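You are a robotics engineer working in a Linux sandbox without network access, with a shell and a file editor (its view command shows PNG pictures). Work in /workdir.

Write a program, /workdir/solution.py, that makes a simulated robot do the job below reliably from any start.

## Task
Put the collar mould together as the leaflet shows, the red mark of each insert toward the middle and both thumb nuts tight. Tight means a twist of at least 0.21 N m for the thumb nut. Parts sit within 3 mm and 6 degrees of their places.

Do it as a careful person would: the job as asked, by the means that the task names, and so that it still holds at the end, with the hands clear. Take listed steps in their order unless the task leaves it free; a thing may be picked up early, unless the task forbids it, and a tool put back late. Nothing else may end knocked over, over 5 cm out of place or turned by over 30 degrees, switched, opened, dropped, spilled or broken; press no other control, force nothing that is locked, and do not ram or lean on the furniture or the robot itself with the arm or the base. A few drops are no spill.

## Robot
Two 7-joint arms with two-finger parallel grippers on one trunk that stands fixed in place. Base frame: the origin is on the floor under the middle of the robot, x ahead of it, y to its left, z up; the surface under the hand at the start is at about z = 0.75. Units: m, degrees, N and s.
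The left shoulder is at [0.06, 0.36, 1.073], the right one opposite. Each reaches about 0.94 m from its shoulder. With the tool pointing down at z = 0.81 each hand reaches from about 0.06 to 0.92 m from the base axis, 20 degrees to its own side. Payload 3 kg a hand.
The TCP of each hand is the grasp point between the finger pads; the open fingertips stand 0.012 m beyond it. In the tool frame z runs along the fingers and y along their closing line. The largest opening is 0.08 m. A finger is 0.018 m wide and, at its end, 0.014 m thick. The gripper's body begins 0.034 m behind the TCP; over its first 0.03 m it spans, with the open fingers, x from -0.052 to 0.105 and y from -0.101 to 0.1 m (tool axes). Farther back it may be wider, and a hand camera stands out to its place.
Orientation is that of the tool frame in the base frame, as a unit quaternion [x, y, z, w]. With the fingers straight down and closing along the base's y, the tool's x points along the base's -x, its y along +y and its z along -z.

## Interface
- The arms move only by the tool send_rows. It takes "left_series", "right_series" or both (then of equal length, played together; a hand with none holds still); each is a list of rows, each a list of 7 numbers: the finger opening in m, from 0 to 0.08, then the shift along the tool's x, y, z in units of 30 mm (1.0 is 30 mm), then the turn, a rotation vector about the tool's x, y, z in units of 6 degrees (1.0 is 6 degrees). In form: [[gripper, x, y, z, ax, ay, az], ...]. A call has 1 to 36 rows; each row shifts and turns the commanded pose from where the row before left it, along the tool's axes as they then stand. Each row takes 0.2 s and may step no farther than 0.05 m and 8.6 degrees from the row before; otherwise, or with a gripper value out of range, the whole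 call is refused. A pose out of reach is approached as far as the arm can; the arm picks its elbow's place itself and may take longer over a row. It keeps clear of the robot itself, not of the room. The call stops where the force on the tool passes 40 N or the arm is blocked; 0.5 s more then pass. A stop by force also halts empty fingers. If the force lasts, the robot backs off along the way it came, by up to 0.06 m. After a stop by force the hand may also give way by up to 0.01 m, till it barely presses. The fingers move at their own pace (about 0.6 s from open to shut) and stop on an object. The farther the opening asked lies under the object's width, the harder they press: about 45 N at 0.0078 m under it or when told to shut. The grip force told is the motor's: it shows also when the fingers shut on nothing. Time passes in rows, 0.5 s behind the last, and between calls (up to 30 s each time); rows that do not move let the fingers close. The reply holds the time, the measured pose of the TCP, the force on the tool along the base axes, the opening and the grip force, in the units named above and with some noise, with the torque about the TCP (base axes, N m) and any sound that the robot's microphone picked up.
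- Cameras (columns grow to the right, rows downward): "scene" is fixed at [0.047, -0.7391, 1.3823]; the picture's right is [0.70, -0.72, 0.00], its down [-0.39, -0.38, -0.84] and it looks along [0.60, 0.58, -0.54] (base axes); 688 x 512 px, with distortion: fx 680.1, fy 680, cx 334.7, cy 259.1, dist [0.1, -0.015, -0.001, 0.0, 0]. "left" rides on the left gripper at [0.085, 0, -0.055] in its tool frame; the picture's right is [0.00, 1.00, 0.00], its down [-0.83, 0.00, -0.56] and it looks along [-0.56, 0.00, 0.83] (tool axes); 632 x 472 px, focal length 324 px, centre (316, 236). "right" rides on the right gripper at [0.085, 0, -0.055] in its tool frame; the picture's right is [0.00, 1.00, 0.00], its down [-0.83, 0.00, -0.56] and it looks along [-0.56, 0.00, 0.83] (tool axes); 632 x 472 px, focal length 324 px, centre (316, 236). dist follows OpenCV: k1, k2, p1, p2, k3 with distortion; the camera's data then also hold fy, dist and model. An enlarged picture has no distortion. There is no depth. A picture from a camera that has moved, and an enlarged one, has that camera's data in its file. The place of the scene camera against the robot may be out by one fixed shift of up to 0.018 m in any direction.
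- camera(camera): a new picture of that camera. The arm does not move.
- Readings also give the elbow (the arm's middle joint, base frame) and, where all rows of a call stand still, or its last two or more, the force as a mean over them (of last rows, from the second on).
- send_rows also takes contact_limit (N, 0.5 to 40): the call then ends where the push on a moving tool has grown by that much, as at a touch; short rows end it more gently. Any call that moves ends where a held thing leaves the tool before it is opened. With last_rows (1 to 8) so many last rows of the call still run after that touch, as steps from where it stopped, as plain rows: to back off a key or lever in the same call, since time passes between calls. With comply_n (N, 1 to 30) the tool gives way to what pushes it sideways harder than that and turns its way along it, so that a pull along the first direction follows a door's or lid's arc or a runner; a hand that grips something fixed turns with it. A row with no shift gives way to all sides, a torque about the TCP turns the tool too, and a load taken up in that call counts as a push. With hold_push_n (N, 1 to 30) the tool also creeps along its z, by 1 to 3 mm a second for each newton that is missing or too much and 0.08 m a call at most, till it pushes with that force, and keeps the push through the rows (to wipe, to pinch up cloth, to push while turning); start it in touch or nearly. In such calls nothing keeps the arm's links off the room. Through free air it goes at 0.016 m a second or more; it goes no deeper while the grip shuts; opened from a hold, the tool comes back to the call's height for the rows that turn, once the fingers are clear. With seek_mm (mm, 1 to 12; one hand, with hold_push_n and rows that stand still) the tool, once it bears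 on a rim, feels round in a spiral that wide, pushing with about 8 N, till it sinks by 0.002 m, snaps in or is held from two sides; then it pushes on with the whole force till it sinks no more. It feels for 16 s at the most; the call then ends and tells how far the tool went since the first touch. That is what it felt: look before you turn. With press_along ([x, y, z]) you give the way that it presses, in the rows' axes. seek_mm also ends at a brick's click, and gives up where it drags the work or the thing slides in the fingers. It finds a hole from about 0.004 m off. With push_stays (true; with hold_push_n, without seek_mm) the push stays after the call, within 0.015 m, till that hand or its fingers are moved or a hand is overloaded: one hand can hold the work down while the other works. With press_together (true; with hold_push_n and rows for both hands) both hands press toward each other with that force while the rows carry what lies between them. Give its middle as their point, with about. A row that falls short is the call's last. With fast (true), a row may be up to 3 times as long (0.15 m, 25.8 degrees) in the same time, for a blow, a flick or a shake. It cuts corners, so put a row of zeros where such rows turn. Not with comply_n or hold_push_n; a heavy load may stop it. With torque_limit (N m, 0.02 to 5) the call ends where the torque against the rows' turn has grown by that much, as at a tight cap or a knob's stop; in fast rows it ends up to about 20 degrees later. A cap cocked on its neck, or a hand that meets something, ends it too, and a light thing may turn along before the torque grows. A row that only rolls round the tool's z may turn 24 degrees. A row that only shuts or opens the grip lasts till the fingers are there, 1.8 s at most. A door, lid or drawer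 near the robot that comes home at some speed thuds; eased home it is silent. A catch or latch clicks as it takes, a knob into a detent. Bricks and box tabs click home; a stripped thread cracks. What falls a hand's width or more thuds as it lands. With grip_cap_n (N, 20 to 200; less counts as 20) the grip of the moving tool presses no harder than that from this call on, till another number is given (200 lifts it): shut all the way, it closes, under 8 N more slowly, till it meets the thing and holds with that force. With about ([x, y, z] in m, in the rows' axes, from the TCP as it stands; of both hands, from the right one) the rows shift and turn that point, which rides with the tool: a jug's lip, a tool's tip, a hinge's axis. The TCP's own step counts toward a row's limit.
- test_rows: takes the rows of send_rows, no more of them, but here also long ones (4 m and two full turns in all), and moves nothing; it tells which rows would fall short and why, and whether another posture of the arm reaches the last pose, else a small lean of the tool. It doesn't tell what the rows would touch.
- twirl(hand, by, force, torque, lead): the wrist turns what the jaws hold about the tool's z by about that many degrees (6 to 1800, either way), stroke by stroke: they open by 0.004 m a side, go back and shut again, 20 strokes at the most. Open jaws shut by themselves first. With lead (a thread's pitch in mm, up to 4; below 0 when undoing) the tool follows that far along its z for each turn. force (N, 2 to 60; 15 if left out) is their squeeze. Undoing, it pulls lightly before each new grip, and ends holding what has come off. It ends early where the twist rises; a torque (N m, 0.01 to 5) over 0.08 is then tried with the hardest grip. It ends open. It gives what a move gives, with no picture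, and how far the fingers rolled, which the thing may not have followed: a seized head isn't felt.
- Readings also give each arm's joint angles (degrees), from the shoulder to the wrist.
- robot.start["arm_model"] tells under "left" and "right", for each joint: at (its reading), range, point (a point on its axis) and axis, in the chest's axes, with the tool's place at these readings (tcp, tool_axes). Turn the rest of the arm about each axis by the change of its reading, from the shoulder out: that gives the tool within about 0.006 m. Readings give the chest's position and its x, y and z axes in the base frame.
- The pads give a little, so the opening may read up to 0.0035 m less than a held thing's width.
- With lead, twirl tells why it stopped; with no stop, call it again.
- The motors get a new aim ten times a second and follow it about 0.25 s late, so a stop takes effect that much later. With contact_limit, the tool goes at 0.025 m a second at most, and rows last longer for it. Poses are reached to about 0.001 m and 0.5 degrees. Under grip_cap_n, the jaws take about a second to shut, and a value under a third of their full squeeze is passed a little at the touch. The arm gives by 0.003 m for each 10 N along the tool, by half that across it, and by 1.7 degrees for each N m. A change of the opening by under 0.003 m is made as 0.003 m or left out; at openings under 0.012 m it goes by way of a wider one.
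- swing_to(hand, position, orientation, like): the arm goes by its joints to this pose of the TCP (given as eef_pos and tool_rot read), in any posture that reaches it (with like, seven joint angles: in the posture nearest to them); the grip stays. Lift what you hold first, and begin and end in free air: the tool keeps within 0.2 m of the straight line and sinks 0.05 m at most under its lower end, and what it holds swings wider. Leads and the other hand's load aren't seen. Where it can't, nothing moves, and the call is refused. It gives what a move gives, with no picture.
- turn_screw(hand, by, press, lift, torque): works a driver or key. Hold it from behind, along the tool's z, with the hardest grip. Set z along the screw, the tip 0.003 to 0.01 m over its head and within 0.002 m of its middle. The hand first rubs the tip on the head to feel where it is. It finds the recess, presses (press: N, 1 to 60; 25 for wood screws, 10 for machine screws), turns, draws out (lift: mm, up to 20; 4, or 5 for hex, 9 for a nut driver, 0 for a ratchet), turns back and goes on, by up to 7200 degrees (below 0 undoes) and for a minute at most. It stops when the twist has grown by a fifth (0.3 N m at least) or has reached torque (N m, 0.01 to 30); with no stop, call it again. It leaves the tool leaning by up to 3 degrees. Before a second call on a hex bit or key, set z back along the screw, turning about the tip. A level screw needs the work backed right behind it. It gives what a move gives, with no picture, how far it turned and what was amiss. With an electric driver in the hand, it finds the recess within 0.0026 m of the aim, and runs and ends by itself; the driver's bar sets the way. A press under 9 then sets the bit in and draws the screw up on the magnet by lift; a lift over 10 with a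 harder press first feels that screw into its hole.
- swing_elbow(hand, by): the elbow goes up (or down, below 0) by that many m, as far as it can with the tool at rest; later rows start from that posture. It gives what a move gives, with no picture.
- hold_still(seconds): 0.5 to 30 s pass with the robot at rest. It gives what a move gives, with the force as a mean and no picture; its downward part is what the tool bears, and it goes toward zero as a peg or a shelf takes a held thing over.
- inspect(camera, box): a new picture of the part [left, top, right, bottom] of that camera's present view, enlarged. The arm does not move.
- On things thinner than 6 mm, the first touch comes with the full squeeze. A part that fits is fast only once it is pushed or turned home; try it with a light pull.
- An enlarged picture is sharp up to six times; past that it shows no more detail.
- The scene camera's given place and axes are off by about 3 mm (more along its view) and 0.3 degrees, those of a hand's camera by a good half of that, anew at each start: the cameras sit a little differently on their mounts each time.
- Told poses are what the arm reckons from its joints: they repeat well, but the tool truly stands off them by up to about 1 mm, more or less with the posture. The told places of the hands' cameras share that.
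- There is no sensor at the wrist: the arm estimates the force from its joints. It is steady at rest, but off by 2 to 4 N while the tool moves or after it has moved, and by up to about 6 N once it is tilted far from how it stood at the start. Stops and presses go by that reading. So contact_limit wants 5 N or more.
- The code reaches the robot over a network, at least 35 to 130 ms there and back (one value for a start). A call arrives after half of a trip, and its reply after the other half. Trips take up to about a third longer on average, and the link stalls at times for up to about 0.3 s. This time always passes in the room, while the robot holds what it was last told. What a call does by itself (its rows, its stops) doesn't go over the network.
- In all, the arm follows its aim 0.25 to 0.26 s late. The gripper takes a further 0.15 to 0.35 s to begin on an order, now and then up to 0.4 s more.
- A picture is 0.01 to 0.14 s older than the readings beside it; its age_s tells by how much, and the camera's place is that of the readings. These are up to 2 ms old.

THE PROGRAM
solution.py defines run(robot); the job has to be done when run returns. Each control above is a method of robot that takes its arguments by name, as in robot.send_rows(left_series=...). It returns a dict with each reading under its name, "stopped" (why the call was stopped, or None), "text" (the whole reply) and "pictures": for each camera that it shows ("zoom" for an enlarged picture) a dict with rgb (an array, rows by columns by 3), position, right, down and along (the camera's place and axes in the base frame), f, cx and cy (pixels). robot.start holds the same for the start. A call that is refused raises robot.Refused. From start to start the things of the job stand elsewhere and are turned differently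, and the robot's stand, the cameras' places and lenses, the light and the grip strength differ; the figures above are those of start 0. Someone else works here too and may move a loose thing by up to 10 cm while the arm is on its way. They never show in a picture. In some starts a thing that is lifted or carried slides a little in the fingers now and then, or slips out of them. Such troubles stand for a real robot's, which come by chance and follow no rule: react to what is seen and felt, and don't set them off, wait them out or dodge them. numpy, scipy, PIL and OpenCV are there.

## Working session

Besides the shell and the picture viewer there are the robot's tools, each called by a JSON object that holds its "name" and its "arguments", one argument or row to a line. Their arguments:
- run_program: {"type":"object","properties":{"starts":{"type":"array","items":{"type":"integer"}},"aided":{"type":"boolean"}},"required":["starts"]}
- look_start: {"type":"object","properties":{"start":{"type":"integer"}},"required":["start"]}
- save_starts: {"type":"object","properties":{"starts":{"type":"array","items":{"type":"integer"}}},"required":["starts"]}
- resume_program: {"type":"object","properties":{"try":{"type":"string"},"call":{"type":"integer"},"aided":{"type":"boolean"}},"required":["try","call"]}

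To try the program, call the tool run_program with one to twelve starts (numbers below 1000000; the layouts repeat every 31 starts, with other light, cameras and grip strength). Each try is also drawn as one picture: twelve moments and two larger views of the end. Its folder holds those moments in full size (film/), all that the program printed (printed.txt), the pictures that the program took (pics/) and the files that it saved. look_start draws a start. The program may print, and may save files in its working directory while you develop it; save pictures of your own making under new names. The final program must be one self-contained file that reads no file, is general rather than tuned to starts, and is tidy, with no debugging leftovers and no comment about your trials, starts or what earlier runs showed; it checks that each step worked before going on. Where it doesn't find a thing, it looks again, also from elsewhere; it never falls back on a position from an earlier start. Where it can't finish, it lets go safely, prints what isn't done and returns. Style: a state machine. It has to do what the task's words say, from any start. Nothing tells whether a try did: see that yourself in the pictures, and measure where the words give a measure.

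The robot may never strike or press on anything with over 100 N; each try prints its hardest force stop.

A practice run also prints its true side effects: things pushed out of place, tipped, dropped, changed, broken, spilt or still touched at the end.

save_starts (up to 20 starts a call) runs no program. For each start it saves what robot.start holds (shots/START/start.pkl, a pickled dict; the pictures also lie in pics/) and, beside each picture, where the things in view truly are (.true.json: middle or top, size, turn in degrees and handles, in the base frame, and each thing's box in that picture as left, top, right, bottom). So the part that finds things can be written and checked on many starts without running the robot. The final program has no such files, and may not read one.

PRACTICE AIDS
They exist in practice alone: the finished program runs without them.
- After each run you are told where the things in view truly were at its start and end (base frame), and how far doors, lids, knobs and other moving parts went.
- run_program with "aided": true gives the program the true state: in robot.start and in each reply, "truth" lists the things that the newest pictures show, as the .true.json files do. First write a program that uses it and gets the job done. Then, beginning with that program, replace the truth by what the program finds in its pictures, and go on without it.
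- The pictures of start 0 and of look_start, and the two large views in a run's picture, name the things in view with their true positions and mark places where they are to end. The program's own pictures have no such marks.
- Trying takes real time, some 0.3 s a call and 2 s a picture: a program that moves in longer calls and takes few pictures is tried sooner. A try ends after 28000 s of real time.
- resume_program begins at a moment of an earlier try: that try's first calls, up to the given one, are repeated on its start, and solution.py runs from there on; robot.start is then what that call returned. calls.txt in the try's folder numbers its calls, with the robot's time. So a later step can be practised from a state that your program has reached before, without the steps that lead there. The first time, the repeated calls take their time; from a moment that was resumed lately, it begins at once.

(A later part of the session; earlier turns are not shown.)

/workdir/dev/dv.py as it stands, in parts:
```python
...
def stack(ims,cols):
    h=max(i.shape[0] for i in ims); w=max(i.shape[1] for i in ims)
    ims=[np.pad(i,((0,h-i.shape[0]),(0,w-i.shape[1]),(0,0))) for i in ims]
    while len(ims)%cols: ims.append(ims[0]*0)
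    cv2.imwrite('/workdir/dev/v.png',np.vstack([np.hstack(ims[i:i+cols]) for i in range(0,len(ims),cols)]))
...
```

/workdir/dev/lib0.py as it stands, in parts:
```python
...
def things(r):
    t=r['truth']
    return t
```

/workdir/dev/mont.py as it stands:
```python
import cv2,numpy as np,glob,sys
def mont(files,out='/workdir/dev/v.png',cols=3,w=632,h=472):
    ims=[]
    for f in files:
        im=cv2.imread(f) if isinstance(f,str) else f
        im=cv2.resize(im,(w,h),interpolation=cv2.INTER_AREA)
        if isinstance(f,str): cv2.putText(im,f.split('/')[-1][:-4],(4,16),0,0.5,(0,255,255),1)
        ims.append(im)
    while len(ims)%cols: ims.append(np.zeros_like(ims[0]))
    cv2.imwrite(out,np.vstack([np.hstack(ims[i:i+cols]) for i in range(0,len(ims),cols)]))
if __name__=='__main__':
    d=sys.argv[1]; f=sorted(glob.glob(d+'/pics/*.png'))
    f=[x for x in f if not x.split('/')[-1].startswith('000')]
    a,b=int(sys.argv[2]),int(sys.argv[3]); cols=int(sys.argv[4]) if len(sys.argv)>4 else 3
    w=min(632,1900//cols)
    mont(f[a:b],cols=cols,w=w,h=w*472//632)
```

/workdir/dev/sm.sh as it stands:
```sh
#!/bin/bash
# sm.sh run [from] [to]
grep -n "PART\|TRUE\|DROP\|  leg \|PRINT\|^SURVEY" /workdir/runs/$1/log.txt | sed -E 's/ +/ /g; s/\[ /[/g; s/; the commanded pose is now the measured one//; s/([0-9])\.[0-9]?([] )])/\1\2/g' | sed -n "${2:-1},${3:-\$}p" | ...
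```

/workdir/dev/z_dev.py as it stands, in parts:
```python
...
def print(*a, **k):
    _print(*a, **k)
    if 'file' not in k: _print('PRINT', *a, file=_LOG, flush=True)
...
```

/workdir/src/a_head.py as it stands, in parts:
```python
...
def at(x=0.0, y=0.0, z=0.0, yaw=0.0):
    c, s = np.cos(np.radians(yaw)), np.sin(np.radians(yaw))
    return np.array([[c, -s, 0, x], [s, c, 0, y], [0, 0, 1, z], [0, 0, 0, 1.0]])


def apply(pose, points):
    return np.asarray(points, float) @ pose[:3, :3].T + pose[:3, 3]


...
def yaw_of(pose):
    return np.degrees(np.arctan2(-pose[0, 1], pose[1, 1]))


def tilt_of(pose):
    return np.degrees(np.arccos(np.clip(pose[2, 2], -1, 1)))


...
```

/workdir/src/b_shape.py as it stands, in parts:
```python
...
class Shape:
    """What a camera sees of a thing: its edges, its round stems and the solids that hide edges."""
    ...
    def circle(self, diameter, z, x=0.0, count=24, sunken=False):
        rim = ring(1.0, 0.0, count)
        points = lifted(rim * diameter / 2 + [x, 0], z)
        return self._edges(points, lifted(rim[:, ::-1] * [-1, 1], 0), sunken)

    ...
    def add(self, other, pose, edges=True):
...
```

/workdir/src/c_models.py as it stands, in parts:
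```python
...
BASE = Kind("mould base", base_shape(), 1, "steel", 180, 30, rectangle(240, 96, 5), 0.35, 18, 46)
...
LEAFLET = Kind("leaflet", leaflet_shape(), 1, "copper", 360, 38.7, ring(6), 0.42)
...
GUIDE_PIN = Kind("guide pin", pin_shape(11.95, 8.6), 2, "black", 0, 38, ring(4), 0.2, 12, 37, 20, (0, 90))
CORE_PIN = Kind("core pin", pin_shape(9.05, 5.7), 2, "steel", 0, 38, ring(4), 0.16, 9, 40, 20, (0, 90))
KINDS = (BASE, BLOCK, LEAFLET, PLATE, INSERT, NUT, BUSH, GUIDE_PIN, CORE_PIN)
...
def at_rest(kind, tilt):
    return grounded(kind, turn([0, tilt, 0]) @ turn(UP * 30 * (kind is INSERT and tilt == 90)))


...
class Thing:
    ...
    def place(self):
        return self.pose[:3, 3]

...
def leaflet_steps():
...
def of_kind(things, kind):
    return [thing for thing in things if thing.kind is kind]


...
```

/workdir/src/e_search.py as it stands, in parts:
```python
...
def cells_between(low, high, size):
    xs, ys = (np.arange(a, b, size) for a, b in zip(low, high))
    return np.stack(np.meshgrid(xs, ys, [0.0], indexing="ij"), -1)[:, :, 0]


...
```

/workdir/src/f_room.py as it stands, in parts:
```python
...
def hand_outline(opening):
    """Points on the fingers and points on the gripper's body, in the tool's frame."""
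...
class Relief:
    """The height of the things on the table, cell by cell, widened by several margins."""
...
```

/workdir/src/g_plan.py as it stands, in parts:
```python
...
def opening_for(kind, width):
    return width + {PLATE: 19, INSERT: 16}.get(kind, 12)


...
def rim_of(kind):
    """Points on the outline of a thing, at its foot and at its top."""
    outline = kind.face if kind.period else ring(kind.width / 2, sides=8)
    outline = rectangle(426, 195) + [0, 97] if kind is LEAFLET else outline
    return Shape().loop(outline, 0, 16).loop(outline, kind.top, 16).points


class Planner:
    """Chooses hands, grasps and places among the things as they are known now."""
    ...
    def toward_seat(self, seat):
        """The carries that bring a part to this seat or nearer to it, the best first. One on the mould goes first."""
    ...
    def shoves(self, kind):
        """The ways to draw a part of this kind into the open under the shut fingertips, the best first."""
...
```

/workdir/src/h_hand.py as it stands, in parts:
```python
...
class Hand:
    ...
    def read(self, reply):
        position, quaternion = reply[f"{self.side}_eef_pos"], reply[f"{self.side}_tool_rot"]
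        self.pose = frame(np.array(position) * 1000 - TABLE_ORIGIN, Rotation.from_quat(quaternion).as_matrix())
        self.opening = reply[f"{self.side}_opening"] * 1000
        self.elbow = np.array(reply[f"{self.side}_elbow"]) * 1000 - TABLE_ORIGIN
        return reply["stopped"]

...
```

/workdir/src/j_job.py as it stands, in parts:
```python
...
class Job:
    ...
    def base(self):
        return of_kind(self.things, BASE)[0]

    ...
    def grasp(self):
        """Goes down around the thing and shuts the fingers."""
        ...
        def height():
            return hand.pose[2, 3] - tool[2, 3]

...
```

```bash
cd /workdir/dev; cat > st.py <<'EOF'
from dv import *
import re
NAMES={k.name[:4]:k for k in KINDS}
def state(run,line,filled,extra=()):
    L=open(f'/workdir/runs/{run}/log.txt').read().split('\n')
    def parse(l): return [Thing(NAMES[n],at(float(x),float(y),4*(n=='core'),float(w)),NAMES[n].shape) for n,x,y,w in re.findall(r'(\w\w\w.)\((-?\d+) (-?\d+) y(-?\d+)\)',l)]
    first=parse(next(l for l in L if l.startswith('  things'))); things=parse([l for l in L[:line] if l.startswith('  things')][-1])
    pts=np.vstack([apply(t.pose,rim_of(t.kind)) for t in first if t.kind is not LEAFLET]); room=np.array([pts.min(0),pts.max(0)])[:,:2]
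    seats=leaflet_steps(); sh=Shape().add(BASE.shape,np.eye(4))
    for i in filled: seats[i].filled=True; sh.add(seats[i].kind.shape,seats[i].offset)
    things[0].shape=sh
    for k,x,y,b,t in extra: things.append(Thing(k,at(x,y,0,b)@at_rest(k,t),k.shape))
    return Planner(things,room),seats
CASES={'3':lambda:state('034_start3',307,range(5),[(GUIDE_PIN,744,-189,-54,90)]),
 '20':lambda:state('034_start20',855,range(3),[(CORE_PIN,560,-166,-89,90)]),
 '28':lambda:state('034_start28',593,range(9))}
def draw(P,tools=(),c=None,r=260,k=1.2):
    c=P.base.place if c is None else c
    cells=cells_between(c[:2]-r,c[:2]+r,1/k); h=Relief(P.things).height(cells,0)
    im=cv2.applyColorMap(np.clip(h*2.5,0,255).astype(np.uint8),cv2.COLORMAP_VIRIDIS)
    for t,o in tools:
        for pts,col in zip(hand_outline(round(o)),((0,0,255),(255,255,255))):
            for p in apply(t,pts): cv2.circle(im,(int((p[1]-c[1]+r)*k),int((p[0]-c[0]+r)*k)),1,col,-1)
    return im[::-1,::-1]
if __name__=='__main__':
    ims=[]
    for n,f in CASES.items():
        P,seats=f(); seat=next(s for s in seats if not s.filled)
        legs=P.toward_seat(seat); sv=P.shoves(seat.kind); print(n,len(legs),len(sv),[(t.kind.name,t.place[:2]) for t in P.things if t.kind in(LEAFLET,seat.kind)])
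        l=(legs+sv)[:1]
        for x in l: print(x.side,x.cost,x.grasp[:3,3],yaw_of(x.grasp),180-tilt_of(x.grasp),x.goal[:3,3]-x.start[:3,3],x.width)
        ims.append(draw(P,[(x.grasp,x.width and opening_for(seat.kind,x.width)) for x in l],of_kind(P.things,seat.kind)[0].middle,200))
    stack(ims,3)
EOF
python st.py
```

```text
3 0 0 [('leaflet', array([818., -83.])), ('guide pin', array([ 731.95, -172.42]))]
20 0 0 [('leaflet', array([733., -53.])), ('core pin', array([ 559.64, -145.5 ]))]
28 0 0 [('leaflet', array([810.,  19.])), ('thumb nut', array([766., -52.]))]
```

View /workdir/dev/v.png

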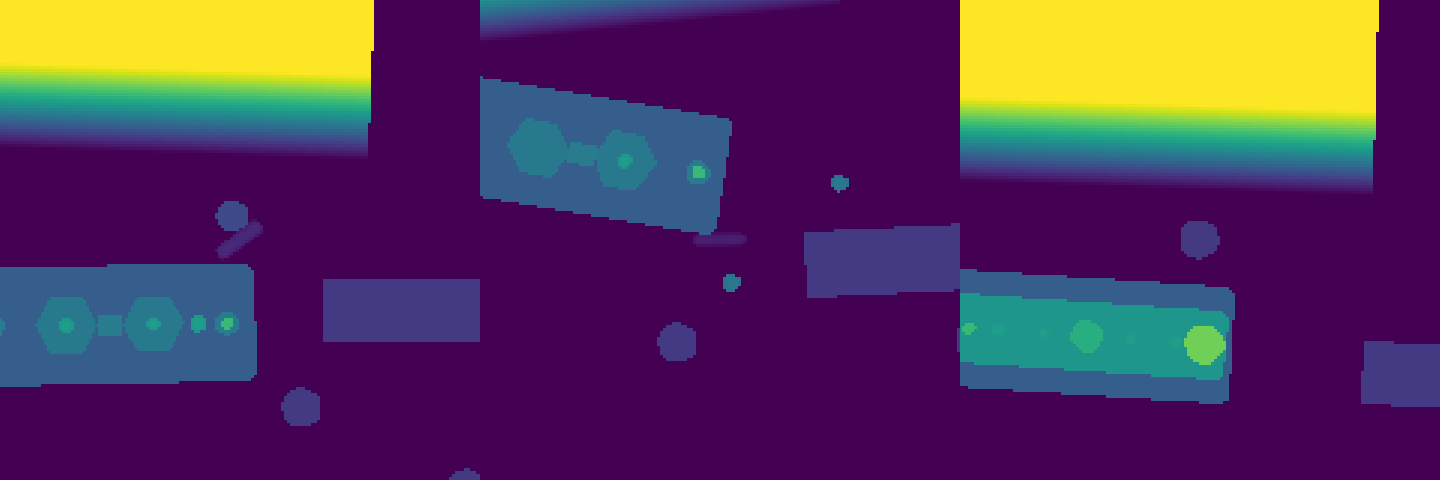

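```bash
cd /workdir; grep -n "fell short" -B5 runs/034_start5/log.txt | sed -E 's/; the commanded pose.*//' | cut -c1-210 | head -40; W=150 dev/sm.sh 034_start5 | grep -v "None at" | sed -n '1,70p' | grep -v "^[0-9]*:SURVEY"
```

```text
692-APPROACH t=779 call 621
693-  #622 781.0 r swing0 {'by': 0.2} (572.7 3.3 145.4 y-4.0 t47.8) o20.6 g0 F[-1  1  0] T-0.07 el[ 129 -129  543]  
694-  #623 782.9 r send_7  (567.7 -120.7 126.1 y34.1 t30.8) o23.4 g0 F[-2  4  0] T-0.29 el[ 227 -201  554]  
695-  #624 784.8 r send_7  (564.0 -215.2 111.3 y61.7 t18.9) o23.4 g0 F[-1  2  1] T-0.22 el[ 303 -353  542]  
696-  #625 785.7 r send_2  (569.7 -183.2 117.6 y51.2 t23.5) o23.4 g0 F[1 2 0] T-0.11 el[ 292 -337  552]  
697:PRINT approach: the right hand fell short
698-RECOVER t=786 call 625
699-SURVEY t=786 call 625
700-  #626 786.6 r swing0 {'by': 0.2} (569.7 -183.3 117.7 y51.3 t23.5) o23.4 g0 F[ 1  2 -1] T-0.13 el[ 292 -337  552]  
701-  #627 787.5 r send_5  (573.1 -197.5 152.2 y44.1 t21.0) o23.4 g0 F[-1  2  0] T-0.28 el[ 271 -309  567]  
702-  #628 788.9 r send_4  (560.5 -153.3 57.4 y62.7 t29.7) o23.4 g0 F[-1  2  1] T-0.05 el[ 319 -376  522]  
703:PRINT survey: the right hand fell short
--
705-SURVEY t=789 call 628
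706-  #629 789.8 r send_1  (560.0 -153.8 69.3 y62.7 t29.8) o23.4 g0 F[ 0  2 -1] T-0.25 el[ 313 -372  529]  
707-  #630 790.9 r swing0 {'by': 0.2} (560.3 -153.7 69.3 y62.7 t29.8) o23.4 g0 F[ 1  2 -2] T-0.05 el[ 309 -352  534]  
708-  #631 792.4 r send_6  (571.0 -195.8 164.1 y43.4 t21.2) o23.4 g0 F[-1  1  0] T-0.20 el[ 256 -292  575]  
709-  #632 793.6 r send_3  (562.0 -169.1 103.4 y55.1 t27.1) o23.4 g0 F[0 2 0] T-0.14 el[ 283 -336  560]  
710:PRINT survey: the right hand fell short
711-RECOVER t=794 call 632
712-SURVEY t=794 call 632
713-  #633 794.5 r swing0 {'by': 0.2} (562.0 -168.6 103.4 y55.0 t27.2) o23.4 g0 F[0 1 1] T-0.08 el[ 283 -337  560]  
714-  #634 795.9 r send_6  (570.3 -199.0 169.9 y42.0 t21.0) o23.4 g0 F[-1  2  0] T-0.21 el[ 249 -282  578]  
715-  #635 797.4 r send_4  (558.5 -161.7 85.1 y58.5 t29.2) o23.4 g0 F[0 2 0] T-0.18 el[ 290 -371  554]  
716:PRINT survey: the right hand fell short
17: leg cavity insert left cost 0 grasp (667 144 28 y13 t0) goal (597 -67 16 y100 t0) seat
32:DROP cavity insert end tool in base [60 -54 82]
33:PRINT carry: slip
55: TRUE cavity insert [666 32 22] in base [48 -86 22 ] tilt 90
56: TRUE cavity insert [802 238 13] in base [225 -258 13 ] tilt 0
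81: PART case 0 cavity insert tilt 91 bearing 10 at [666 32 21] in base [48 -86 21] truth off [-0 -0 0] tilt 90
86: leg cavity insert left cost 6 grasp (672 33 21 y9 t29) goal (490 -21 10 y26 t30) table
119: PART case 1 cavity insert tilt 0 bearing 30 at [500 -21 13 ] in base [26 86 13 ] truth off [-0 -0 0 ] tilt 0
126: leg cavity insert right cost 0 grasp (500 -21 27 y30 t0) goal (597 -67 16 y100 t0) seat
137: leg cavity insert right cost 4 grasp (500 -21 27 y30 t0) goal (496 -81 0 y135 t0) table
168: leg cavity insert left cost 0 grasp (496 -81 28 y-45 t0) goal (597 -67 16 y100 t0) seat
201:PRINT the cavity insert is in its place
205: leg cavity insert left cost 8 grasp (802 239 27 y-76 t29) goal (676 158 0 y-0 t0) table
236: leg cavity insert left cost 0 grasp (676 158 28 y-0 t0) goal (583 3 16 y-79 t0) seat
270:PRINT the cavity insert is in its place
277: leg core pin right cost 0 grasp (627 -195 44 y65 t0) goal (597 -67 16 y100 t0) seat
308:PRINT the core pin is in its place
312: leg core pin right cost 0 grasp (630 -234 44 y65 t0) goal (583 4 16 y101 t0) seat
326:DROP core pin end tool in base [-80 26 109]
327:PRINT carry: slip
349: TRUE core pin [597 -67 36] in base [-36 0 36 ] tilt 0
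350: TRUE core pin [580 -163 21] in base [-127 35 21 ] tilt 15
556: PART case 19 core pin tilt 15 bearing 61 at [580 -162 21 ] in base [-126 35 21 ] truth off [-0 -0 0 ] tilt 15
559:PRINT no core pin is found where a hand can take it
562: leg core pin right cost 21 grasp (580 -162 53 y60 t0) goal (559 -202 1 y61 t14) table
589: leg core pin left cost 0 grasp (578 -170 41 y-88 t0) goal (583 4 16 y71 t0) seat
596:PRINT the core pin is not where it was
610: PART case 20 core pin tilt 90 bearing 56 at [570 -179 4] in base [-141 47 4] truth off [0 -0 0] tilt 90
615: leg core pin right cost 6 grasp (563 -191 13 y56 t0) goal (491 -224 4 y-120 t90) table
645: PART case 21 core pin tilt 90 bearing 60 at [481 -242 4] in base [-185 146 4] truth off [0 0 -0] tilt 90
650: leg core pin right cost 0 grasp (488 -228 15 y60 t44) goal (583 4 23 y-4 t0) seat
687:PRINT the core pin is in its place
691: leg guide pin right cost 0 grasp (560 -355 37 y105 t0) goal (604 -105 16 y-4 t0) seat
697:PRINT approach: the right hand fell short
703:PRINT survey: the right hand fell short
710:PRINT survey: the right hand fell short
716:PRINT survey: the right hand fell short
754: leg guide pin right cost 0 grasp (560 -355 37 y105 t0) goal (605 -104 16 y-3 t0) seat
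786:PRINT the guide pin is in its place
790: leg guide pin right cost 0 grasp (790 -402 37 y105 t0) goal (575 42 16 y-4 t0) seat
825:PRINT the guide pin is in its place
831: leg cover plate left cost 0 grasp (521 240 15 y-105 t0) goal (589 -31 42 y101 t0) seat
845:DROP cover plate end tool in base [129 92 68]
846:PRINT carry: slip
879: leg cover plate left cost 0 grasp (476 196 15 y-101 t0) goal (590 -31 42 y100 t0) seat
915:PRINT the cover plate is in its place
921: leg sprue bush right cost 0 grasp (487 -451 26 y60 t0) goal (591 -32 42 y-4 t0) seat
936:DROP sprue bush end tool in base [-177 83 94]
937:PRINT carry: slip
968: leg sprue bush right cost 0 grasp (555 -269 26 y60 t0) goal (590 -32 42 y-4 t0) seat
975:PRINT the sprue bush is not where it was
986: PART case 22 sprue bush tilt 179 bearing -0 at [558 -266 11] in base [-223 76 11] truth off [-0 -1 -0] tilt 180
993: leg sprue bush left cost 8 grasp (558 -266 15 y-60 t27) goal (546 -207 18 y-128 t77) table
1031: PART case 23 sprue bush tilt 65 bearing 31 at [547 -207 11] in base [-164 76 11] truth off [0 -0 -0] tilt 64
1036: leg sprue bush right cost 5 grasp (547 -207 14 y30 t12) goal (490 232 6 y150 t67) table
1070: PART case 24 sprue bush tilt 65 bearing 147 at [482 239 10] in base [287 55 10] truth off [0 -0 -0] tilt 64
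1075: leg sprue bush right cost 0 grasp (470 247 16 y147 t50) goal (590 -32 42 y100 t0) seat
1111:PRINT the sprue bush is in its place
1115: leg thumb nut right cost 0 grasp (745 -318 19 y60 t0) goal (608 -126 63 y-3 t0) seat
1150:PRINT the thumb nut is in its place
```

```bash
cd /workdir && wc -l src/* && cat src/a_head.py src/h_hand.py
```

```text
    72 src/a_head.py
   111 src/b_shape.py
   204 src/c_models.py
   215 src/d_view.py
   341 src/e_search.py
    84 src/f_room.py
   346 src/g_plan.py
   141 src/h_hand.py
   554 src/j_job.py
  2068 total
"""Puts the collar mould together with two arms, guided by the hand cameras.

Lengths are in millimetres and angles in degrees. The world frame is the robot's base
frame with z = 0 on the table. A pose is a 4 x 4 matrix.
"""
import itertools
from dataclasses import dataclass, replace
from functools import cached_property, lru_cache, partial

import cv2
import numpy as np
from scipy.spatial import ConvexHull
from scipy.spatial.transform import Rotation

TABLE_ORIGIN = np.array([0.0, 0.0, 750.0])
UP = np.array([0.0, 0.0, 1.0])


# ---------------------------------------------------------------- poses

def turn(vector):
    """Rotation matrix of a rotation vector given in degrees."""
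    return Rotation.from_rotvec(np.radians(vector)).as_matrix()


def turn_vector(matrix):
    return np.degrees(Rotation.from_matrix(matrix).as_rotvec())


def frame(position, rotation=np.eye(3)):
    result = np.eye(4)
    result[:3, :3], result[:3, 3] = rotation, position
    return result


def at(x=0.0, y=0.0, z=0.0, yaw=0.0):
    c, s = np.cos(np.radians(yaw)), np.sin(np.radians(yaw))
    return np.array([[c, -s, 0, x], [s, c, 0, y], [0, 0, 1, z], [0, 0, 0, 1.0]])


def apply(pose, points):
    return np.asarray(points, float) @ pose[:3, :3].T + pose[:3, 3]


def inverse(pose):
    return frame(-pose[:3, :3].T @ pose[:3, 3], pose[:3, :3].T)


def yaw_of(pose):
    return np.degrees(np.arctan2(-pose[0, 1], pose[1, 1]))


def tilt_of(pose):
    return np.degrees(np.arccos(np.clip(pose[2, 2], -1, 1)))


def wrap(angle, period=360.0):
    return (angle + period / 2) % period - period / 2


def heading(angle):
    return np.array([np.cos(np.radians(angle)), np.sin(np.radians(angle)), 0.0])


def span(a, b):
    """Distance along the table between two points."""
    return float(np.hypot(a[0] - b[0], a[1] - b[1]))


def unit(vectors):
    return vectors / (np.linalg.norm(vectors, axis=-1, keepdims=True) + 1e-9)



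# ---------------------------------------------------------------- the hands

class Trouble(Exception):
    """A step did not go as it should."""


class Hand:
    def __init__(self, robot, side):
        self.robot, self.side = robot, side
        self.mount = None
        self.grip = 80.0
        self.read(robot.start)

    def read(self, reply):
        position, quaternion = reply[f"{self.side}_eef_pos"], reply[f"{self.side}_tool_rot"]
        self.pose = frame(np.array(position) * 1000 - TABLE_ORIGIN, Rotation.from_quat(quaternion).as_matrix())
        self.opening = reply[f"{self.side}_opening"] * 1000
        self.elbow = np.array(reply[f"{self.side}_elbow"]) * 1000 - TABLE_ORIGIN
        return reply["stopped"]

    def wound(self, pose):
        """A tool pose's yaw, counted within the range of the wrist."""
        middle = wrist_middle(self.side, pose[:3, 3])
        return middle + wrap(yaw_of(pose) - middle)

    def between(self, start, end, step=45.0, angle=8.3):
        """Tool poses on the straight way from one pose to another."""
        yaws = np.array([self.wound(start), self.wound(end)])
        lean = turn(-UP * yaws[0]) @ start[:3, :3]
        change = turn_vector(lean.T @ turn(-UP * yaws[1]) @ end[:3, :3])
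        shift = end[:3, 3] - start[:3, 3]
        count = int(max(np.linalg.norm(shift) / step, (np.ptp(yaws) + np.linalg.norm(change)) / angle)) + 1
        return [frame(start[:3, 3] + share * shift,
                      turn(UP * (yaws[0] + share * (yaws[1] - yaws[0]))) @ lean @ turn(share * change))
                for share in np.arange(1, count + 1) / count]

    def row(self, shift=(0, 0, 0), rotation=(0, 0, 0)):
        return [float(value) for value in (self.grip / 1000, *np.divide(shift, 30), *np.divide(rotation, 6))]

    def rows(self, poses, step=45.0, angle=8.3, start=None):
        rows, last = [], self.pose if start is None else start
        for pose in poses:
            for point in self.between(last, pose, step, angle):
                change, last = inverse(last) @ point, point
                rows.append(self.row(change[:3, 3], turn_vector(change[:3, :3])))
        return rows

    def send(self, rows, **options):
        """Plays rows and tells why they were stopped, if they were."""
        for first in range(0, len(rows), 36):
            stopped = self.read(self.robot.send_rows(**{f"{self.side}_series": rows[first:first + 36]}, **options))
            if stopped:
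                return stopped
        return None

    def move(self, *poses, step=45.0, angle=8.3, **options):
        """Goes through these poses, which are expected to be free."""
        stopped = self.send(self.rows(poses, step, angle), **options)
        miss = inverse(self.pose) @ poses[-1]
        if stopped:
            raise Trouble(f"the {self.side} hand did not get through: {stopped}")
        if np.linalg.norm(miss[:3, 3]) > 6 or np.linalg.norm(turn_vector(miss[:3, :3])) > 4:
            self.ease(poses[-1])
            raise Trouble(f"the {self.side} hand fell short")

    def lift(self, height, step=12.0):
        if self.send(self.rows([at(z=height) @ self.pose], step)):
            raise Trouble(f"the {self.side} hand does not come free")

    def ease(self, commanded):
        """Takes the commanded pose back to where the hand really is."""
        self.send(self.rows([self.pose], start=commanded))

    def reaches(self, poses):
        reply = self.robot.test_rows(**{f"{self.side}_series": self.rows(poses, 300, 60)})
        return f"{self.side} hand would fall short" not in reply

        self.grip = opening
        return self.send([self.row()])

    def roll(self, angle, step=23.9):
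        """Rows that turn the tool about its own axis; above 0 they tighten a thread."""
        count = int(abs(angle) / step) + 1
        return [self.row(rotation=(0, 0, angle / count))] * count

    def raise_elbow(self):
        """Brings the elbow back above the arm when it has swung to the side."""
        out = unit((self.pose[:3, 3] - SHOULDERS[self.side])[:2])
        x, y, _ = self.elbow - SHOULDERS[self.side]
        if not -110 < (out[0] * y - out[1] * x) * np.sign(SHOULDERS[self.side][1]) < 45:
            self.read(self.robot.swing_elbow(hand=self.side, by=0.2))

    def route(self, goal, relief, load):
        """The lowest way over the things on the table to a pose above the goal."""
        options = []
        for limit in max(self.pose[0, 3], goal[0, 3]) - np.array([0, 50, 100, 150, 220, 300]):
            corners = [self.pose, *(at(x=min(0, limit - pose[0, 3])) @ pose for pose in (self.pose, goal)), goal]
            legs = [self.between(a, b, 15, 6) for a, b in zip(corners, corners[1:])]
            way = np.array([self.pose] + sum(legs, []))
            needed = way[:, 2, 3] + relief.headroom(way, self.opening if len(load) else self.grip, load)
            corners = [at(z=max(0, needed.max() - pose[2, 3])) @ pose for pose in corners]
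            way[:, 2, 3] = np.maximum(way[:, 2, 3], needed.max())
            cost = 3 * needed.max() + 15 * len(way) + 2000 * np.isinf(strain(self.side, way)).mean()
            corners += [at(z=max(0, needed[-1] - goal[2, 3])) @ goal]
            options.append((cost, corners))
        return min(options, key=lambda option: option[0])[1]

    def travel(self, goal, relief, load=np.zeros((0, 3))):
        """Rises, crosses the table and comes down to the goal, or to where it is still clear above it."""
        raised, *corners, end = self.route(goal, relief, load)
        if raised[2, 3] > self.pose[2, 3] + 2:
            self.move(raised, step=25)
        kept = [pose for pose, after in zip(corners, corners[1:]) if min(span(pose[:3, 3], after[:3, 3]),
                                                                         span(pose[:3, 3], raised[:3, 3])) > 1]
        stations = [self.pose, *kept, corners[-1]]
        way = sum((self.between(a, b, 43, 8) for a, b in zip(stations, stations[1:])), [])
        for stretch in np.array_split(way, len(way) // 8 + 1):
            self.raise_elbow()
            self.move(*stretch)
        if end[2, 3] < corners[-1][2, 3] - 2:
            self.move(end, step=25)
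        self.raise_elbow()

    def pause(self, seconds):
        self.read(self.robot.hold_still(seconds=seconds))

    def look(self):
        self.pause(0.5)
        reply = self.robot.camera(camera=self.side)
        return View(reply["pictures"][self.side], self.pose, self.opening, self.mount)

    def look_closely(self, point, radius):
        """A whole picture and an enlarged one of the surroundings of a point."""
        view = self.look()
        half = np.clip(radius / view.pixel_size(point), 40, 200) * view.size / view.size[1]
        middle = np.clip(view.project(point), half, view.size - half)
        reply = self.robot.inspect(camera=self.side, box=[int(value) for value in (*middle - half, *middle + half)])
        return [view, View(reply["pictures"]["zoom"], self.pose, self.opening, view.mount)]
```

```bash
cd /workdir && cat src/j_job.py | head -420
```

```text
# ---------------------------------------------------------------- the job

STROKE = 260.0          # of the wrist, when it turns a nut
THREAD = 1.5            # pitch of the studs
NUT_DOWN = 54.0         # height of a nut's foot on the cover plate
NUT_OPENING = 37.5      # of the fingers, when they turn back around a nut
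TWIST = 0.3             # N m that a nut has to bear without turning

# For each round of the survey: the shift ahead, the y of the left and of the right hand, and their yaw.
ROUNDS = ((0, 160, -160, 0), (0, 290, -340, 0), (30, 40, -430, 0), (-60, 310, -40, 0), (0, 200, -200, 60))


class Job:
    """The state machine. Each state is a method that returns the next one.

    survey -> hunt -> choose -> approach -> grasp -> carry -> aim -> lower -> release -> check -> choose
    choose -> approach -> grasp -> drag -> survey, if the base has to come within reach
    choose -> take_nut -> run_down -> tighten -> choose, for a nut that stands on its stud
    Any trouble leads to recover and from there to a new survey; the last state is finish.
    """

    def __init__(self, robot):
        self.robot = robot
        self.hands = {side: Hand(robot, side) for side in SHOULDERS}
        self.seats = leaflet_steps()
        self.things = []            # all that stands on the table
        self.phantoms = []          # parts that a closer look or the fingers did not bear out
        self.shunned = []           # tool poses that did not work
        self.leads = []             # places at which a missing part may lie
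        self.lost_at = np.zeros(3)
        self.room = self.pull = None
        self.base_settled = self.outdated = self.mishap = False
        self.hand = self.leg = self.hold = self.target = None
        self.setbacks = self.searches = self.turns = self.tries = 0

    def run(self):
        state = self.survey
        while state:
            try:
                state = state()
            except Exception as trouble:
                print(f"{state.__name__}: {trouble}")
                self.setbacks += 1
                state = self.recover if self.setbacks <= 24 else self.finish

    # what is known

    @property
    def base(self):
        return of_kind(self.things, BASE)[0]

    def open_seats(self):
        return [seat for seat in self.seats if not seat.filled]

    def loose_nut(self):
        return next((seat for seat in of_kind(self.seats, NUT) if seat.filled and not seat.tight), None)

    def wanted(self, kind):
        return 1 if kind in (BASE, BLOCK, LEAFLET) else len(of_kind(self.open_seats(), kind))

    def missing(self):
        return [kind for kind in KINDS if len(of_kind(self.things, kind)) < self.wanted(kind)]

    def others(self, thing):
        return [other for other in self.things if other is not thing]

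    def planner(self):
        return Planner(self.things, self.room, self.shunned)

    def mould_shape(self, without=None):
        shape = Shape().add(BASE.shape, np.eye(4))
        for seat in self.seats:
            if seat.filled and seat is not without:
                shape.add(seat.kind.shape, seat.offset)
        return shape

    def holding(self):
        return self.hold is not None and self.hand.opening > max(self.leg.width * 0.7, self.leg.width - 12)

    # moves that several states share

    def park(self, hand):
        rest = tool_at([600, 290 * np.sign(SHOULDERS[hand.side][1]), 380])
        if np.linalg.norm(hand.pose[:3, 3] - rest[:3, 3]) > 20:
            hand.travel(rest, Relief(self.things))

    def take_turn(self, side):
        """Makes this hand the working one and takes the other out of its way."""
        for hand in self.hands.values():
            if hand.side != side:
                self.hand = hand
                self.park(hand)
        self.hand = self.hands[side]

    def hover(self, point, again=False):
        """Brings a hand camera above a point or, if again, to another side of it. Tells whether one gets there."""
        stands = list(itertools.product(range(0, 360, 30), (0, 15, -15, 30)))
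        tools = np.array([tool_at(point + UP * 85 - (10 + 1.5 * pitch) * heading(yaw), yaw, pitch) for yaw, pitch in stands])
        yaws, pitches = np.transpose(stands)
        turns = np.abs(wrap(yaws - yaw_of(self.hand.pose))) - 75 if again else wrap(yaws - 50 * self.searches) / 3
        relief = Relief(self.things)
        costs = {side: self.planner().standing(side, tools, np.abs(turns) / 25 + np.abs(pitches) / 16, 60, relief)
                 + (3 if again else 0.5) * (hand is not self.hand) for side, hand in self.hands.items()}
        options = sorted((cost, side, index) for side in costs for index, cost in enumerate(costs[side]) if np.isfinite(cost))
        for _, side, index in options[:5]:
            self.take_turn(side)
            self.hand.grip = 60.0
            if self.hand.reaches([at(z=60) @ self.hand.pose, at(z=60) @ tools[index], tools[index]]):
                self.hand.travel(tools[index], relief)
                return True
        return False

    def reconsider(self, thing):
        """Forgets how a part lies, and returns the state that looks for it at that place."""
        self.things.remove(thing)
        self.leads, self.lost_at, self.outdated = [(thing.kind, thing.middle, None)], thing.middle, True
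        return self.hunt

    def let_go(self):
        """Sets down what the working hand still holds, opens it and lifts it clear."""
        hand = self.hand
        if self.holding() and self.leg.thing.kind is not BASE:
            hand.send(hand.rows([at(z=8 - hand.pose[2, 3]) @ hand.pose], 5), contact_limit=8)
        self.hold = None
        if hand and hand.grip == 0:
            hand.set_grip(min(hand.opening + 14, 80))
            hand.lift(45)

    # looks that several states share

    def overview(self, hand, tool, views):
        """Adds a picture from high above to this hand's views. The first ones also tell how its camera sits."""
        hand.grip = 80.0
        hand.travel(tool, Relief(self.things))
        views.append(hand.look())
        if self.room is None:
            start = Hand(self.robot, hand.side)
            hand.mount = find_mount([View(self.robot.start["pictures"][hand.side], start.pose, start.opening), *views])
            for view in views if hand.mount is not None else ():
                view.remount(hand.mount)

    def sight_mould(self, view, hiding=()):
        """Notes where the base is and returns its pose as this hand sees it."""
        base = self.base
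        pose, share = locate([view], base, [*of_kind(self.things, BLOCK), *hiding])
        if share < BASE.doubt + 0.1:
            raise Trouble("the mould base is not where it was")
        base.pose = at(*pose[:2, 3], 0, yaw_of(pose))
        return pose

    def sight_part(self, thing):
        """Notes how a loose part lies and returns its pose as this hand sees it; None if it lies otherwise."""
        kind = thing.kind
        views = self.hand.look_closely(thing.middle + UP * kind.top / 5, 45 if thing.toppled else min(kind.width + 16, 60))
        pose, share = locate(views, thing, self.others(thing))
        if share < (0.36 if thing.sure else 0.66):
            return None
        if kind is INSERT and not thing.toppled:
            pose, plain = toward_mark(views, pose)
            if plain < 0.1:
                self.shunned.append((self.hand.side, self.leg.grasp))
                raise Trouble("the red mark of the insert cannot be made out")
        thing.pose = settled(kind, pose)
        return pose

    def examine(self, seat):
        """Notes whether a seat is filled, or a part stands askew on it. Returns that part's pose; None if there is none."""
        kind, seat.filled = seat.kind, False
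        self.base.shape = self.mould_shape()
        expected = Thing(kind, self.base.pose @ seat.offset, kind.shape)
        views = self.hand.look_closely(expected.place + UP * kind.top, min(kind.width, 44) / 2 + 18)
        mould = self.sight_mould(views[0], [expected])
        lowest = at(*seat.offset[:2, 3], NUT_DOWN) if kind is NUT else seat.offset
        shape = among(kind.shape, mould @ lowest, [Thing(BASE, mould, self.base.shape)])
        raised = shifted_best(views[-1:], shape, [mould @ lowest], np.arange(0, 14, 0.5)[:, None] * UP)
        fits = [fit(views, shape, pose, (1, 1, 3, 2, 2, 3 if kind.period else 0), 3) for pose in (mould @ seat.offset, raised)]
        pose, share = fits[int(fits[1][1] > fits[0][1] + 0.04)]
        if share < 0.52:
            return None
        pose = toward_mark(views, pose)[0] if kind is INSERT else pose
        miss = inverse(mould @ lowest) @ pose
        if span(miss[:3, 3], UP) > 2.5 or miss[2, 3] > (12 if kind is NUT else 2.5) or max(tilt_of(miss), abs(yaw_of(miss))) > 5:
            self.things.append(Thing(kind, self.base.pose @ lowest @ miss, kind.shape))
            return pose
        seat.filled, seat.offset = True, at(z=max(0, miss[2, 3]) * (kind is NUT)) @ lowest
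        self.base.shape = self.mould_shape()
        return pose

    # states that look for things

    def survey(self):
        """Looks at the whole table, from more and more places until all that is needed is found."""
        views, earlier = {side: [] for side in self.hands}, self.things
        x = 500 if self.room is None else min(self.room[0, 0] + 100, 680)
        if self.hand:
            self.park(self.hand)
        for number, (ahead, *sideways, yaw) in enumerate(ROUNDS):
            for (side, hand), y in zip(self.hands.items(), sideways):
                pitch = -8 if earlier or number else -20
                self.overview(hand, tool_at([max(x + ahead, 430), y, 325], -yaw * np.sign(y), pitch), views[side])
            search = Search(sum(views.values(), []))
            for kind in KINDS if number else KINDS[:1]:
                shape = self.mould_shape() if kind is BASE else kind.shape
                poses = [thing.pose for thing in of_kind(earlier, kind) if not thing.toppled]
                if kind is CORE_PIN and (self.searches or not unmoved(BLOCK, earlier, search.things)):
                    poses += search.free_holes()
                search.find(kind, self.wanted(kind), shape, poses, self.phantoms)
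                if kind is BASE and search.things:
                    search.keep_to_table()
            if not of_kind(search.things, BASE):
                x = 500 + 70 * number
                continue
            x = min(search.things[0].place[0] - 40, 720)
            if number:
                unseen = [kind for kind in (BLOCK, LEAFLET) if not of_kind(search.things, kind)]
                self.things = search.things + [thing for thing in earlier if thing.kind in unseen]
                if not self.missing() or (earlier and number > 1 and not self.searches):
                    break
        if not of_kind(search.things, BASE):
            print("the mould base is not to be found")
            return self.finish
        if self.room is None:
            points = np.vstack([apply(thing.pose, rim_of(thing.kind)) for thing in self.things if thing.kind is not LEAFLET])
            self.room = np.array([points.min(0), points.max(0)])[:, :2]
        due = [seat for seat in self.open_seats() if seat.kind is self.open_seats()[0].kind]
        self.leads = [(seat.kind, apply(self.base.pose @ seat.offset, seat.kind.middle), seat)
                      for seat in due if self.mishap or seat.kind in self.missing()]
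        for kind in (kind for kind in self.missing() if kind.hold):
            self.leads += self.leads_for(kind, search)[:None if of_kind(due, kind) else 4]
        self.pull, self.base_settled, self.outdated, self.mishap = None, False, False, False
        return self.hunt

    def leads_for(self, kind, search):
        """Where to look for a missing part, the likeliest first: where it shows, where it fell, around the mould."""
        fall = np.array([*self.lost_at[:2], Relief(self.things).height(self.lost_at, 0).clip(0, 42) + 6])
        found = leads(search, self.things, kind) + [(0.25, fall)] * bool(self.lost_at.any())
        found += [(0.15, apply(self.base.pose, (x, y, 25 if y else 40))) for x in range(-110, 111, 55) for y in (-55, 0, 55)]
        points = []
        for _, point in sorted(found, key=lambda lead: -lead[0] - 0.25 * np.exp(-span(lead[1], fall) / 100)):
            points += [point] * all(span(point, other) > 10 for other in points)
        return [(kind, point, None) for point in points]

    def hunt(self):
        """Looks closely, from two sides, at the next of the likely places for a missing part."""
        self.leads = [(kind, point, seat) for kind, point, seat in self.leads if seat or kind in self.missing()]
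        if not self.leads:
            return self.survey if self.outdated else self.choose
        kind, point, seat = self.leads.pop(0)
        if not self.hover(point):
            return self.hunt
        if seat:
            self.examine(seat)
            return self.hunt
        views = self.hand.look_closely(point, 55)
        views += (self.hand.look_closely(point, 55) if self.hover(point, again=True) else views)[::-1]
        pose = locate_part(views, kind, point, self.things)
        if pose is not None:
            thing = Thing(kind, settled(kind, pose), kind.shape, sure=True)
            if sum(span(thing.middle, phantom.middle) < 8 for phantom in of_kind(self.phantoms, kind)) < 2:
                self.things.append(thing)
                self.outdated = False
        return self.hunt

    def choose(self):
        """Settles on the next carry, in the leaflet's order."""
        self.turns += 1
        seats, planner = self.open_seats(), self.planner()
        if self.turns > 120:
            return self.finish
        if self.loose_nut():
            return self.take_nut
        if not seats:
            return self.finish
        if not self.base_settled and all(seat.kind is INSERT for seat in self.seats if seat.filled):
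            self.pull, self.base_settled = planner.best_pull(seats), True
        legs = planner.toward_pull(self.pull, seats) if self.pull else []
        if not legs:
            self.pull, legs = None, planner.toward_seat(seats[0])
        if not legs:
            print(f"no {seats[0].kind.name} is found where a hand can take it")
            self.searches, self.phantoms, legs = self.searches + 1, [], planner.shoves(seats[0].kind)
        if not legs or self.searches > 5:
            return self.survey if self.searches <= 5 else self.finish
        leg = self.leg = legs[0]
        leg.thing.pose, self.tries = leg.start, 0
        self.take_turn(leg.side)
        ends = leg.grasp, leg.goal @ inverse(leg.start) @ leg.grasp
        for count, end in enumerate(ends, 1):
            if not self.hand.reaches([at(z=lift) @ tool for tool in ends[:count] for lift in (50, 0, 50)]):
                self.shunned.append((leg.side, end))
                return self.choose
        return self.approach

    # states that move a part

    def approach(self):
        """Brings the open hand above the thing and looks where exactly it is."""
        hand, leg, thing = self.hand, self.leg, self.leg.thing
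        hand.grip = opening_for(thing.kind, leg.width)
        hand.travel(at(z=45 + 60 * max(0, -leg.grasp[2, 0])) @ leg.grasp, Relief(self.things))
        before = thing.middle
        pose = self.sight_mould(hand.look()) if thing.kind is BASE else self.sight_part(thing)
        if pose is None:
            print(f"the {thing.kind.name} is not where it was")
            self.phantoms.append(thing)
            return self.reconsider(thing)
        change = thing.pose @ inverse(leg.start)
        if np.linalg.norm(thing.middle - before) > 8 or np.linalg.norm(turn_vector(change[:3, :3])) > 10:
            return self.choose
        leg.grasp = at(z=apply(pose, thing.kind.middle)[2] - thing.middle[2]) @ change @ leg.grasp
        self.hold = None
        return self.grasp if leg.width else self.shove

    def shove(self):
        """Draws a part that the fingers cannot get around into the open, under their shut tips."""
        hand, leg = self.hand, self.leg
        hand.grip = 0.0
        hand.move(at(z=20) @ leg.grasp, step=10)
        if hand.send(hand.rows([at(z=-8) @ leg.grasp], 5), contact_limit=8):
            end = leg.goal @ inverse(leg.start) @ hand.pose
            hand.send([hand.row()] * 4 + hand.rows([end], 3), hold_push_n=16)
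        hand.lift(45)
        self.lost_at = leg.goal[:3, 3]
        return self.survey

    def grasp(self):
        """Goes down around the thing and shuts the fingers."""
        hand, leg, thing = self.hand, self.leg, self.leg.thing
        kind, tool = thing.kind, leg.grasp
        above = min(kind.width + 8, 40) if thing.toppled else kind.top + 18 - kind.hold
        hand.move(at(z=hand.pose[2, 3] - tool[2, 3]) @ tool, at(z=above) @ tool, step=20)
        hand.send(hand.rows([tool], 5), contact_limit=9)
        if np.linalg.norm(hand.pose[:3, 3] - tool[:3, 3]) > 3.5:
            self.shunned.append((hand.side, tool))
            raise Trouble(f"the fingers do not get around the {kind.name}")
        hand.set_grip(0.0)
        self.hold = inverse(tool) @ thing.pose
        if not self.holding() or hand.opening > leg.width + (8 if kind is INSERT or thing.toppled else 2.5):
            self.hold = None
            self.phantoms += [thing] * (kind is not BASE)
            self.shunned.append((hand.side, tool))
            raise Trouble(f"the fingers did not take the {kind.name}")
        return self.drag if kind is BASE else self.carry

    def drag(self):
        """Pulls the base over the table."""
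        hand = self.hand
        way = [pose @ inverse(self.pull.way[0]) @ hand.pose for pose in self.pull.way[1:]]
        if not hand.send(hand.rows(way, 8, 2.5)):
            hand.ease(way[-1])
        return self.release

    def carry(self):
        """Takes the part to a point above its goal from which the camera sees that goal."""
        leg, kind = self.leg, self.leg.thing.kind
        tool = leg.goal @ inverse(self.hold)
        if kind is PLATE and leg.seat:
            tool = at(*-65 * tool[:3, 1] * np.sign(tool[:3, 1] @ (tool[:3, 3] - SHOULDERS[leg.side]))) @ tool
        load = apply(self.hold, np.vstack([rim_of(kind), rim_of(kind) / 3]))
        self.hand.travel(at(z=100 * max(0, -tool[2, 0])) @ tool, Relief(self.others(leg.thing)), load)
        self.target = leg.goal
        return self.aim if tilt_of(leg.goal) < 25 else self.lower

    def aim(self):
        """Measures how the part sits in the fingers and where its place is."""
        hand, leg, kind, seat = self.hand, self.leg, self.leg.thing.kind, self.leg.seat
        held = hand.pose @ self.hold
        low, top = seat.entry if seat else held[2, 3], apply(held, UP * kind.top)
        views = hand.look_closely((top + [*leg.goal[:2, 3], low]) / 2, 0.4 * (top[2] - low) + min(kind.width, 44) / 2 + 8)
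        if not self.holding():
            raise Trouble(f"the {kind.name} has slipped from the fingers")
        hold = locate_held(views, kind, self.hold)
        if hold is not None:
            self.hold = hold
        if not seat:
            return self.lower
        if hold is None:
            raise Trouble(f"the {kind.name} cannot be made out in the fingers")
        held, before = Thing(kind, hand.pose @ hold, kind.shape), self.base.pose
        inside = inverse(before) @ leg.goal
        mould = self.sight_mould(views[0], [held])
        if kind is PLATE and span(mould[:3, 3], before[:3, 3]) < 2.5:
            mould = at(*(mould + before)[:3, 3] / 2, yaw_of(mould + before))
        if seat.host:
            pose = mould @ seat.host.offset
            shape = among(seat.host.kind.shape, pose, [held, Thing(BASE, mould, self.mould_shape(seat.host))])
            mould = fit(views, shape, pose, (1, 1, 0.2, 0, 0, 0.3), 1.5)[0] @ inverse(seat.host.offset)
        leg.goal = self.base.pose @ inside
        self.target = at(*(mould @ inside)[:3, 3], yaw_of(mould @ inside))
        return self.lower

    def lower(self):
        """Lets the part down until it rests, feeling for the hole if it stops above it."""
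        hand, leg, kind = self.hand, self.leg, self.leg.thing.kind
        aside = 1.2 * heading(137 * self.tries) * (self.tries > 1)
        tool = at(*aside) @ self.target @ inverse(self.hold)
        rim = leg.seat.entry if leg.seat else Relief(self.others(leg.thing)).height(leg.goal[:3, 3], 0)
        entry = max(0, rim - leg.goal[2, 3])

        def height():
            return hand.pose[2, 3] - tool[2, 3]

        if span(hand.pose[:3, 3], tool[:3, 3]) > 15:
            hand.move(at(z=max(0, entry + 15 - height())) @ hand.pose, at(z=entry + 15) @ tool, step=20)
        hand.move(at(z=entry + 10) @ tool, step=15)
        hand.move(at(z=entry + 4) @ tool, step=12)
        entered = True
        if kind is PLATE and leg.seat:
            hand.send(hand.rows([at(z=entry - 6) @ tool], 3), contact_limit=7)
            hold = locate_held([hand.look()], kind, self.hold)
            entered = height() < entry - 3 and hold is not None and tilt_of(inverse(hold) @ self.hold) < 1.5
        if entered:
            hand.send(hand.rows([at(z=-4) @ tool], 4), contact_limit=8)
        for attempt in range(4 if entered and entry > 2 else 0):
            before, feeling = height(), {"seek_mm": 1.5 if kind is PLATE else 3} if attempt else {}
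            if before < 2.2 or not self.holding():
                break
            hand.send([hand.row()] * 7, hold_push_n=10, press_along=list(-hand.pose[2, :3]), **feeling)
```

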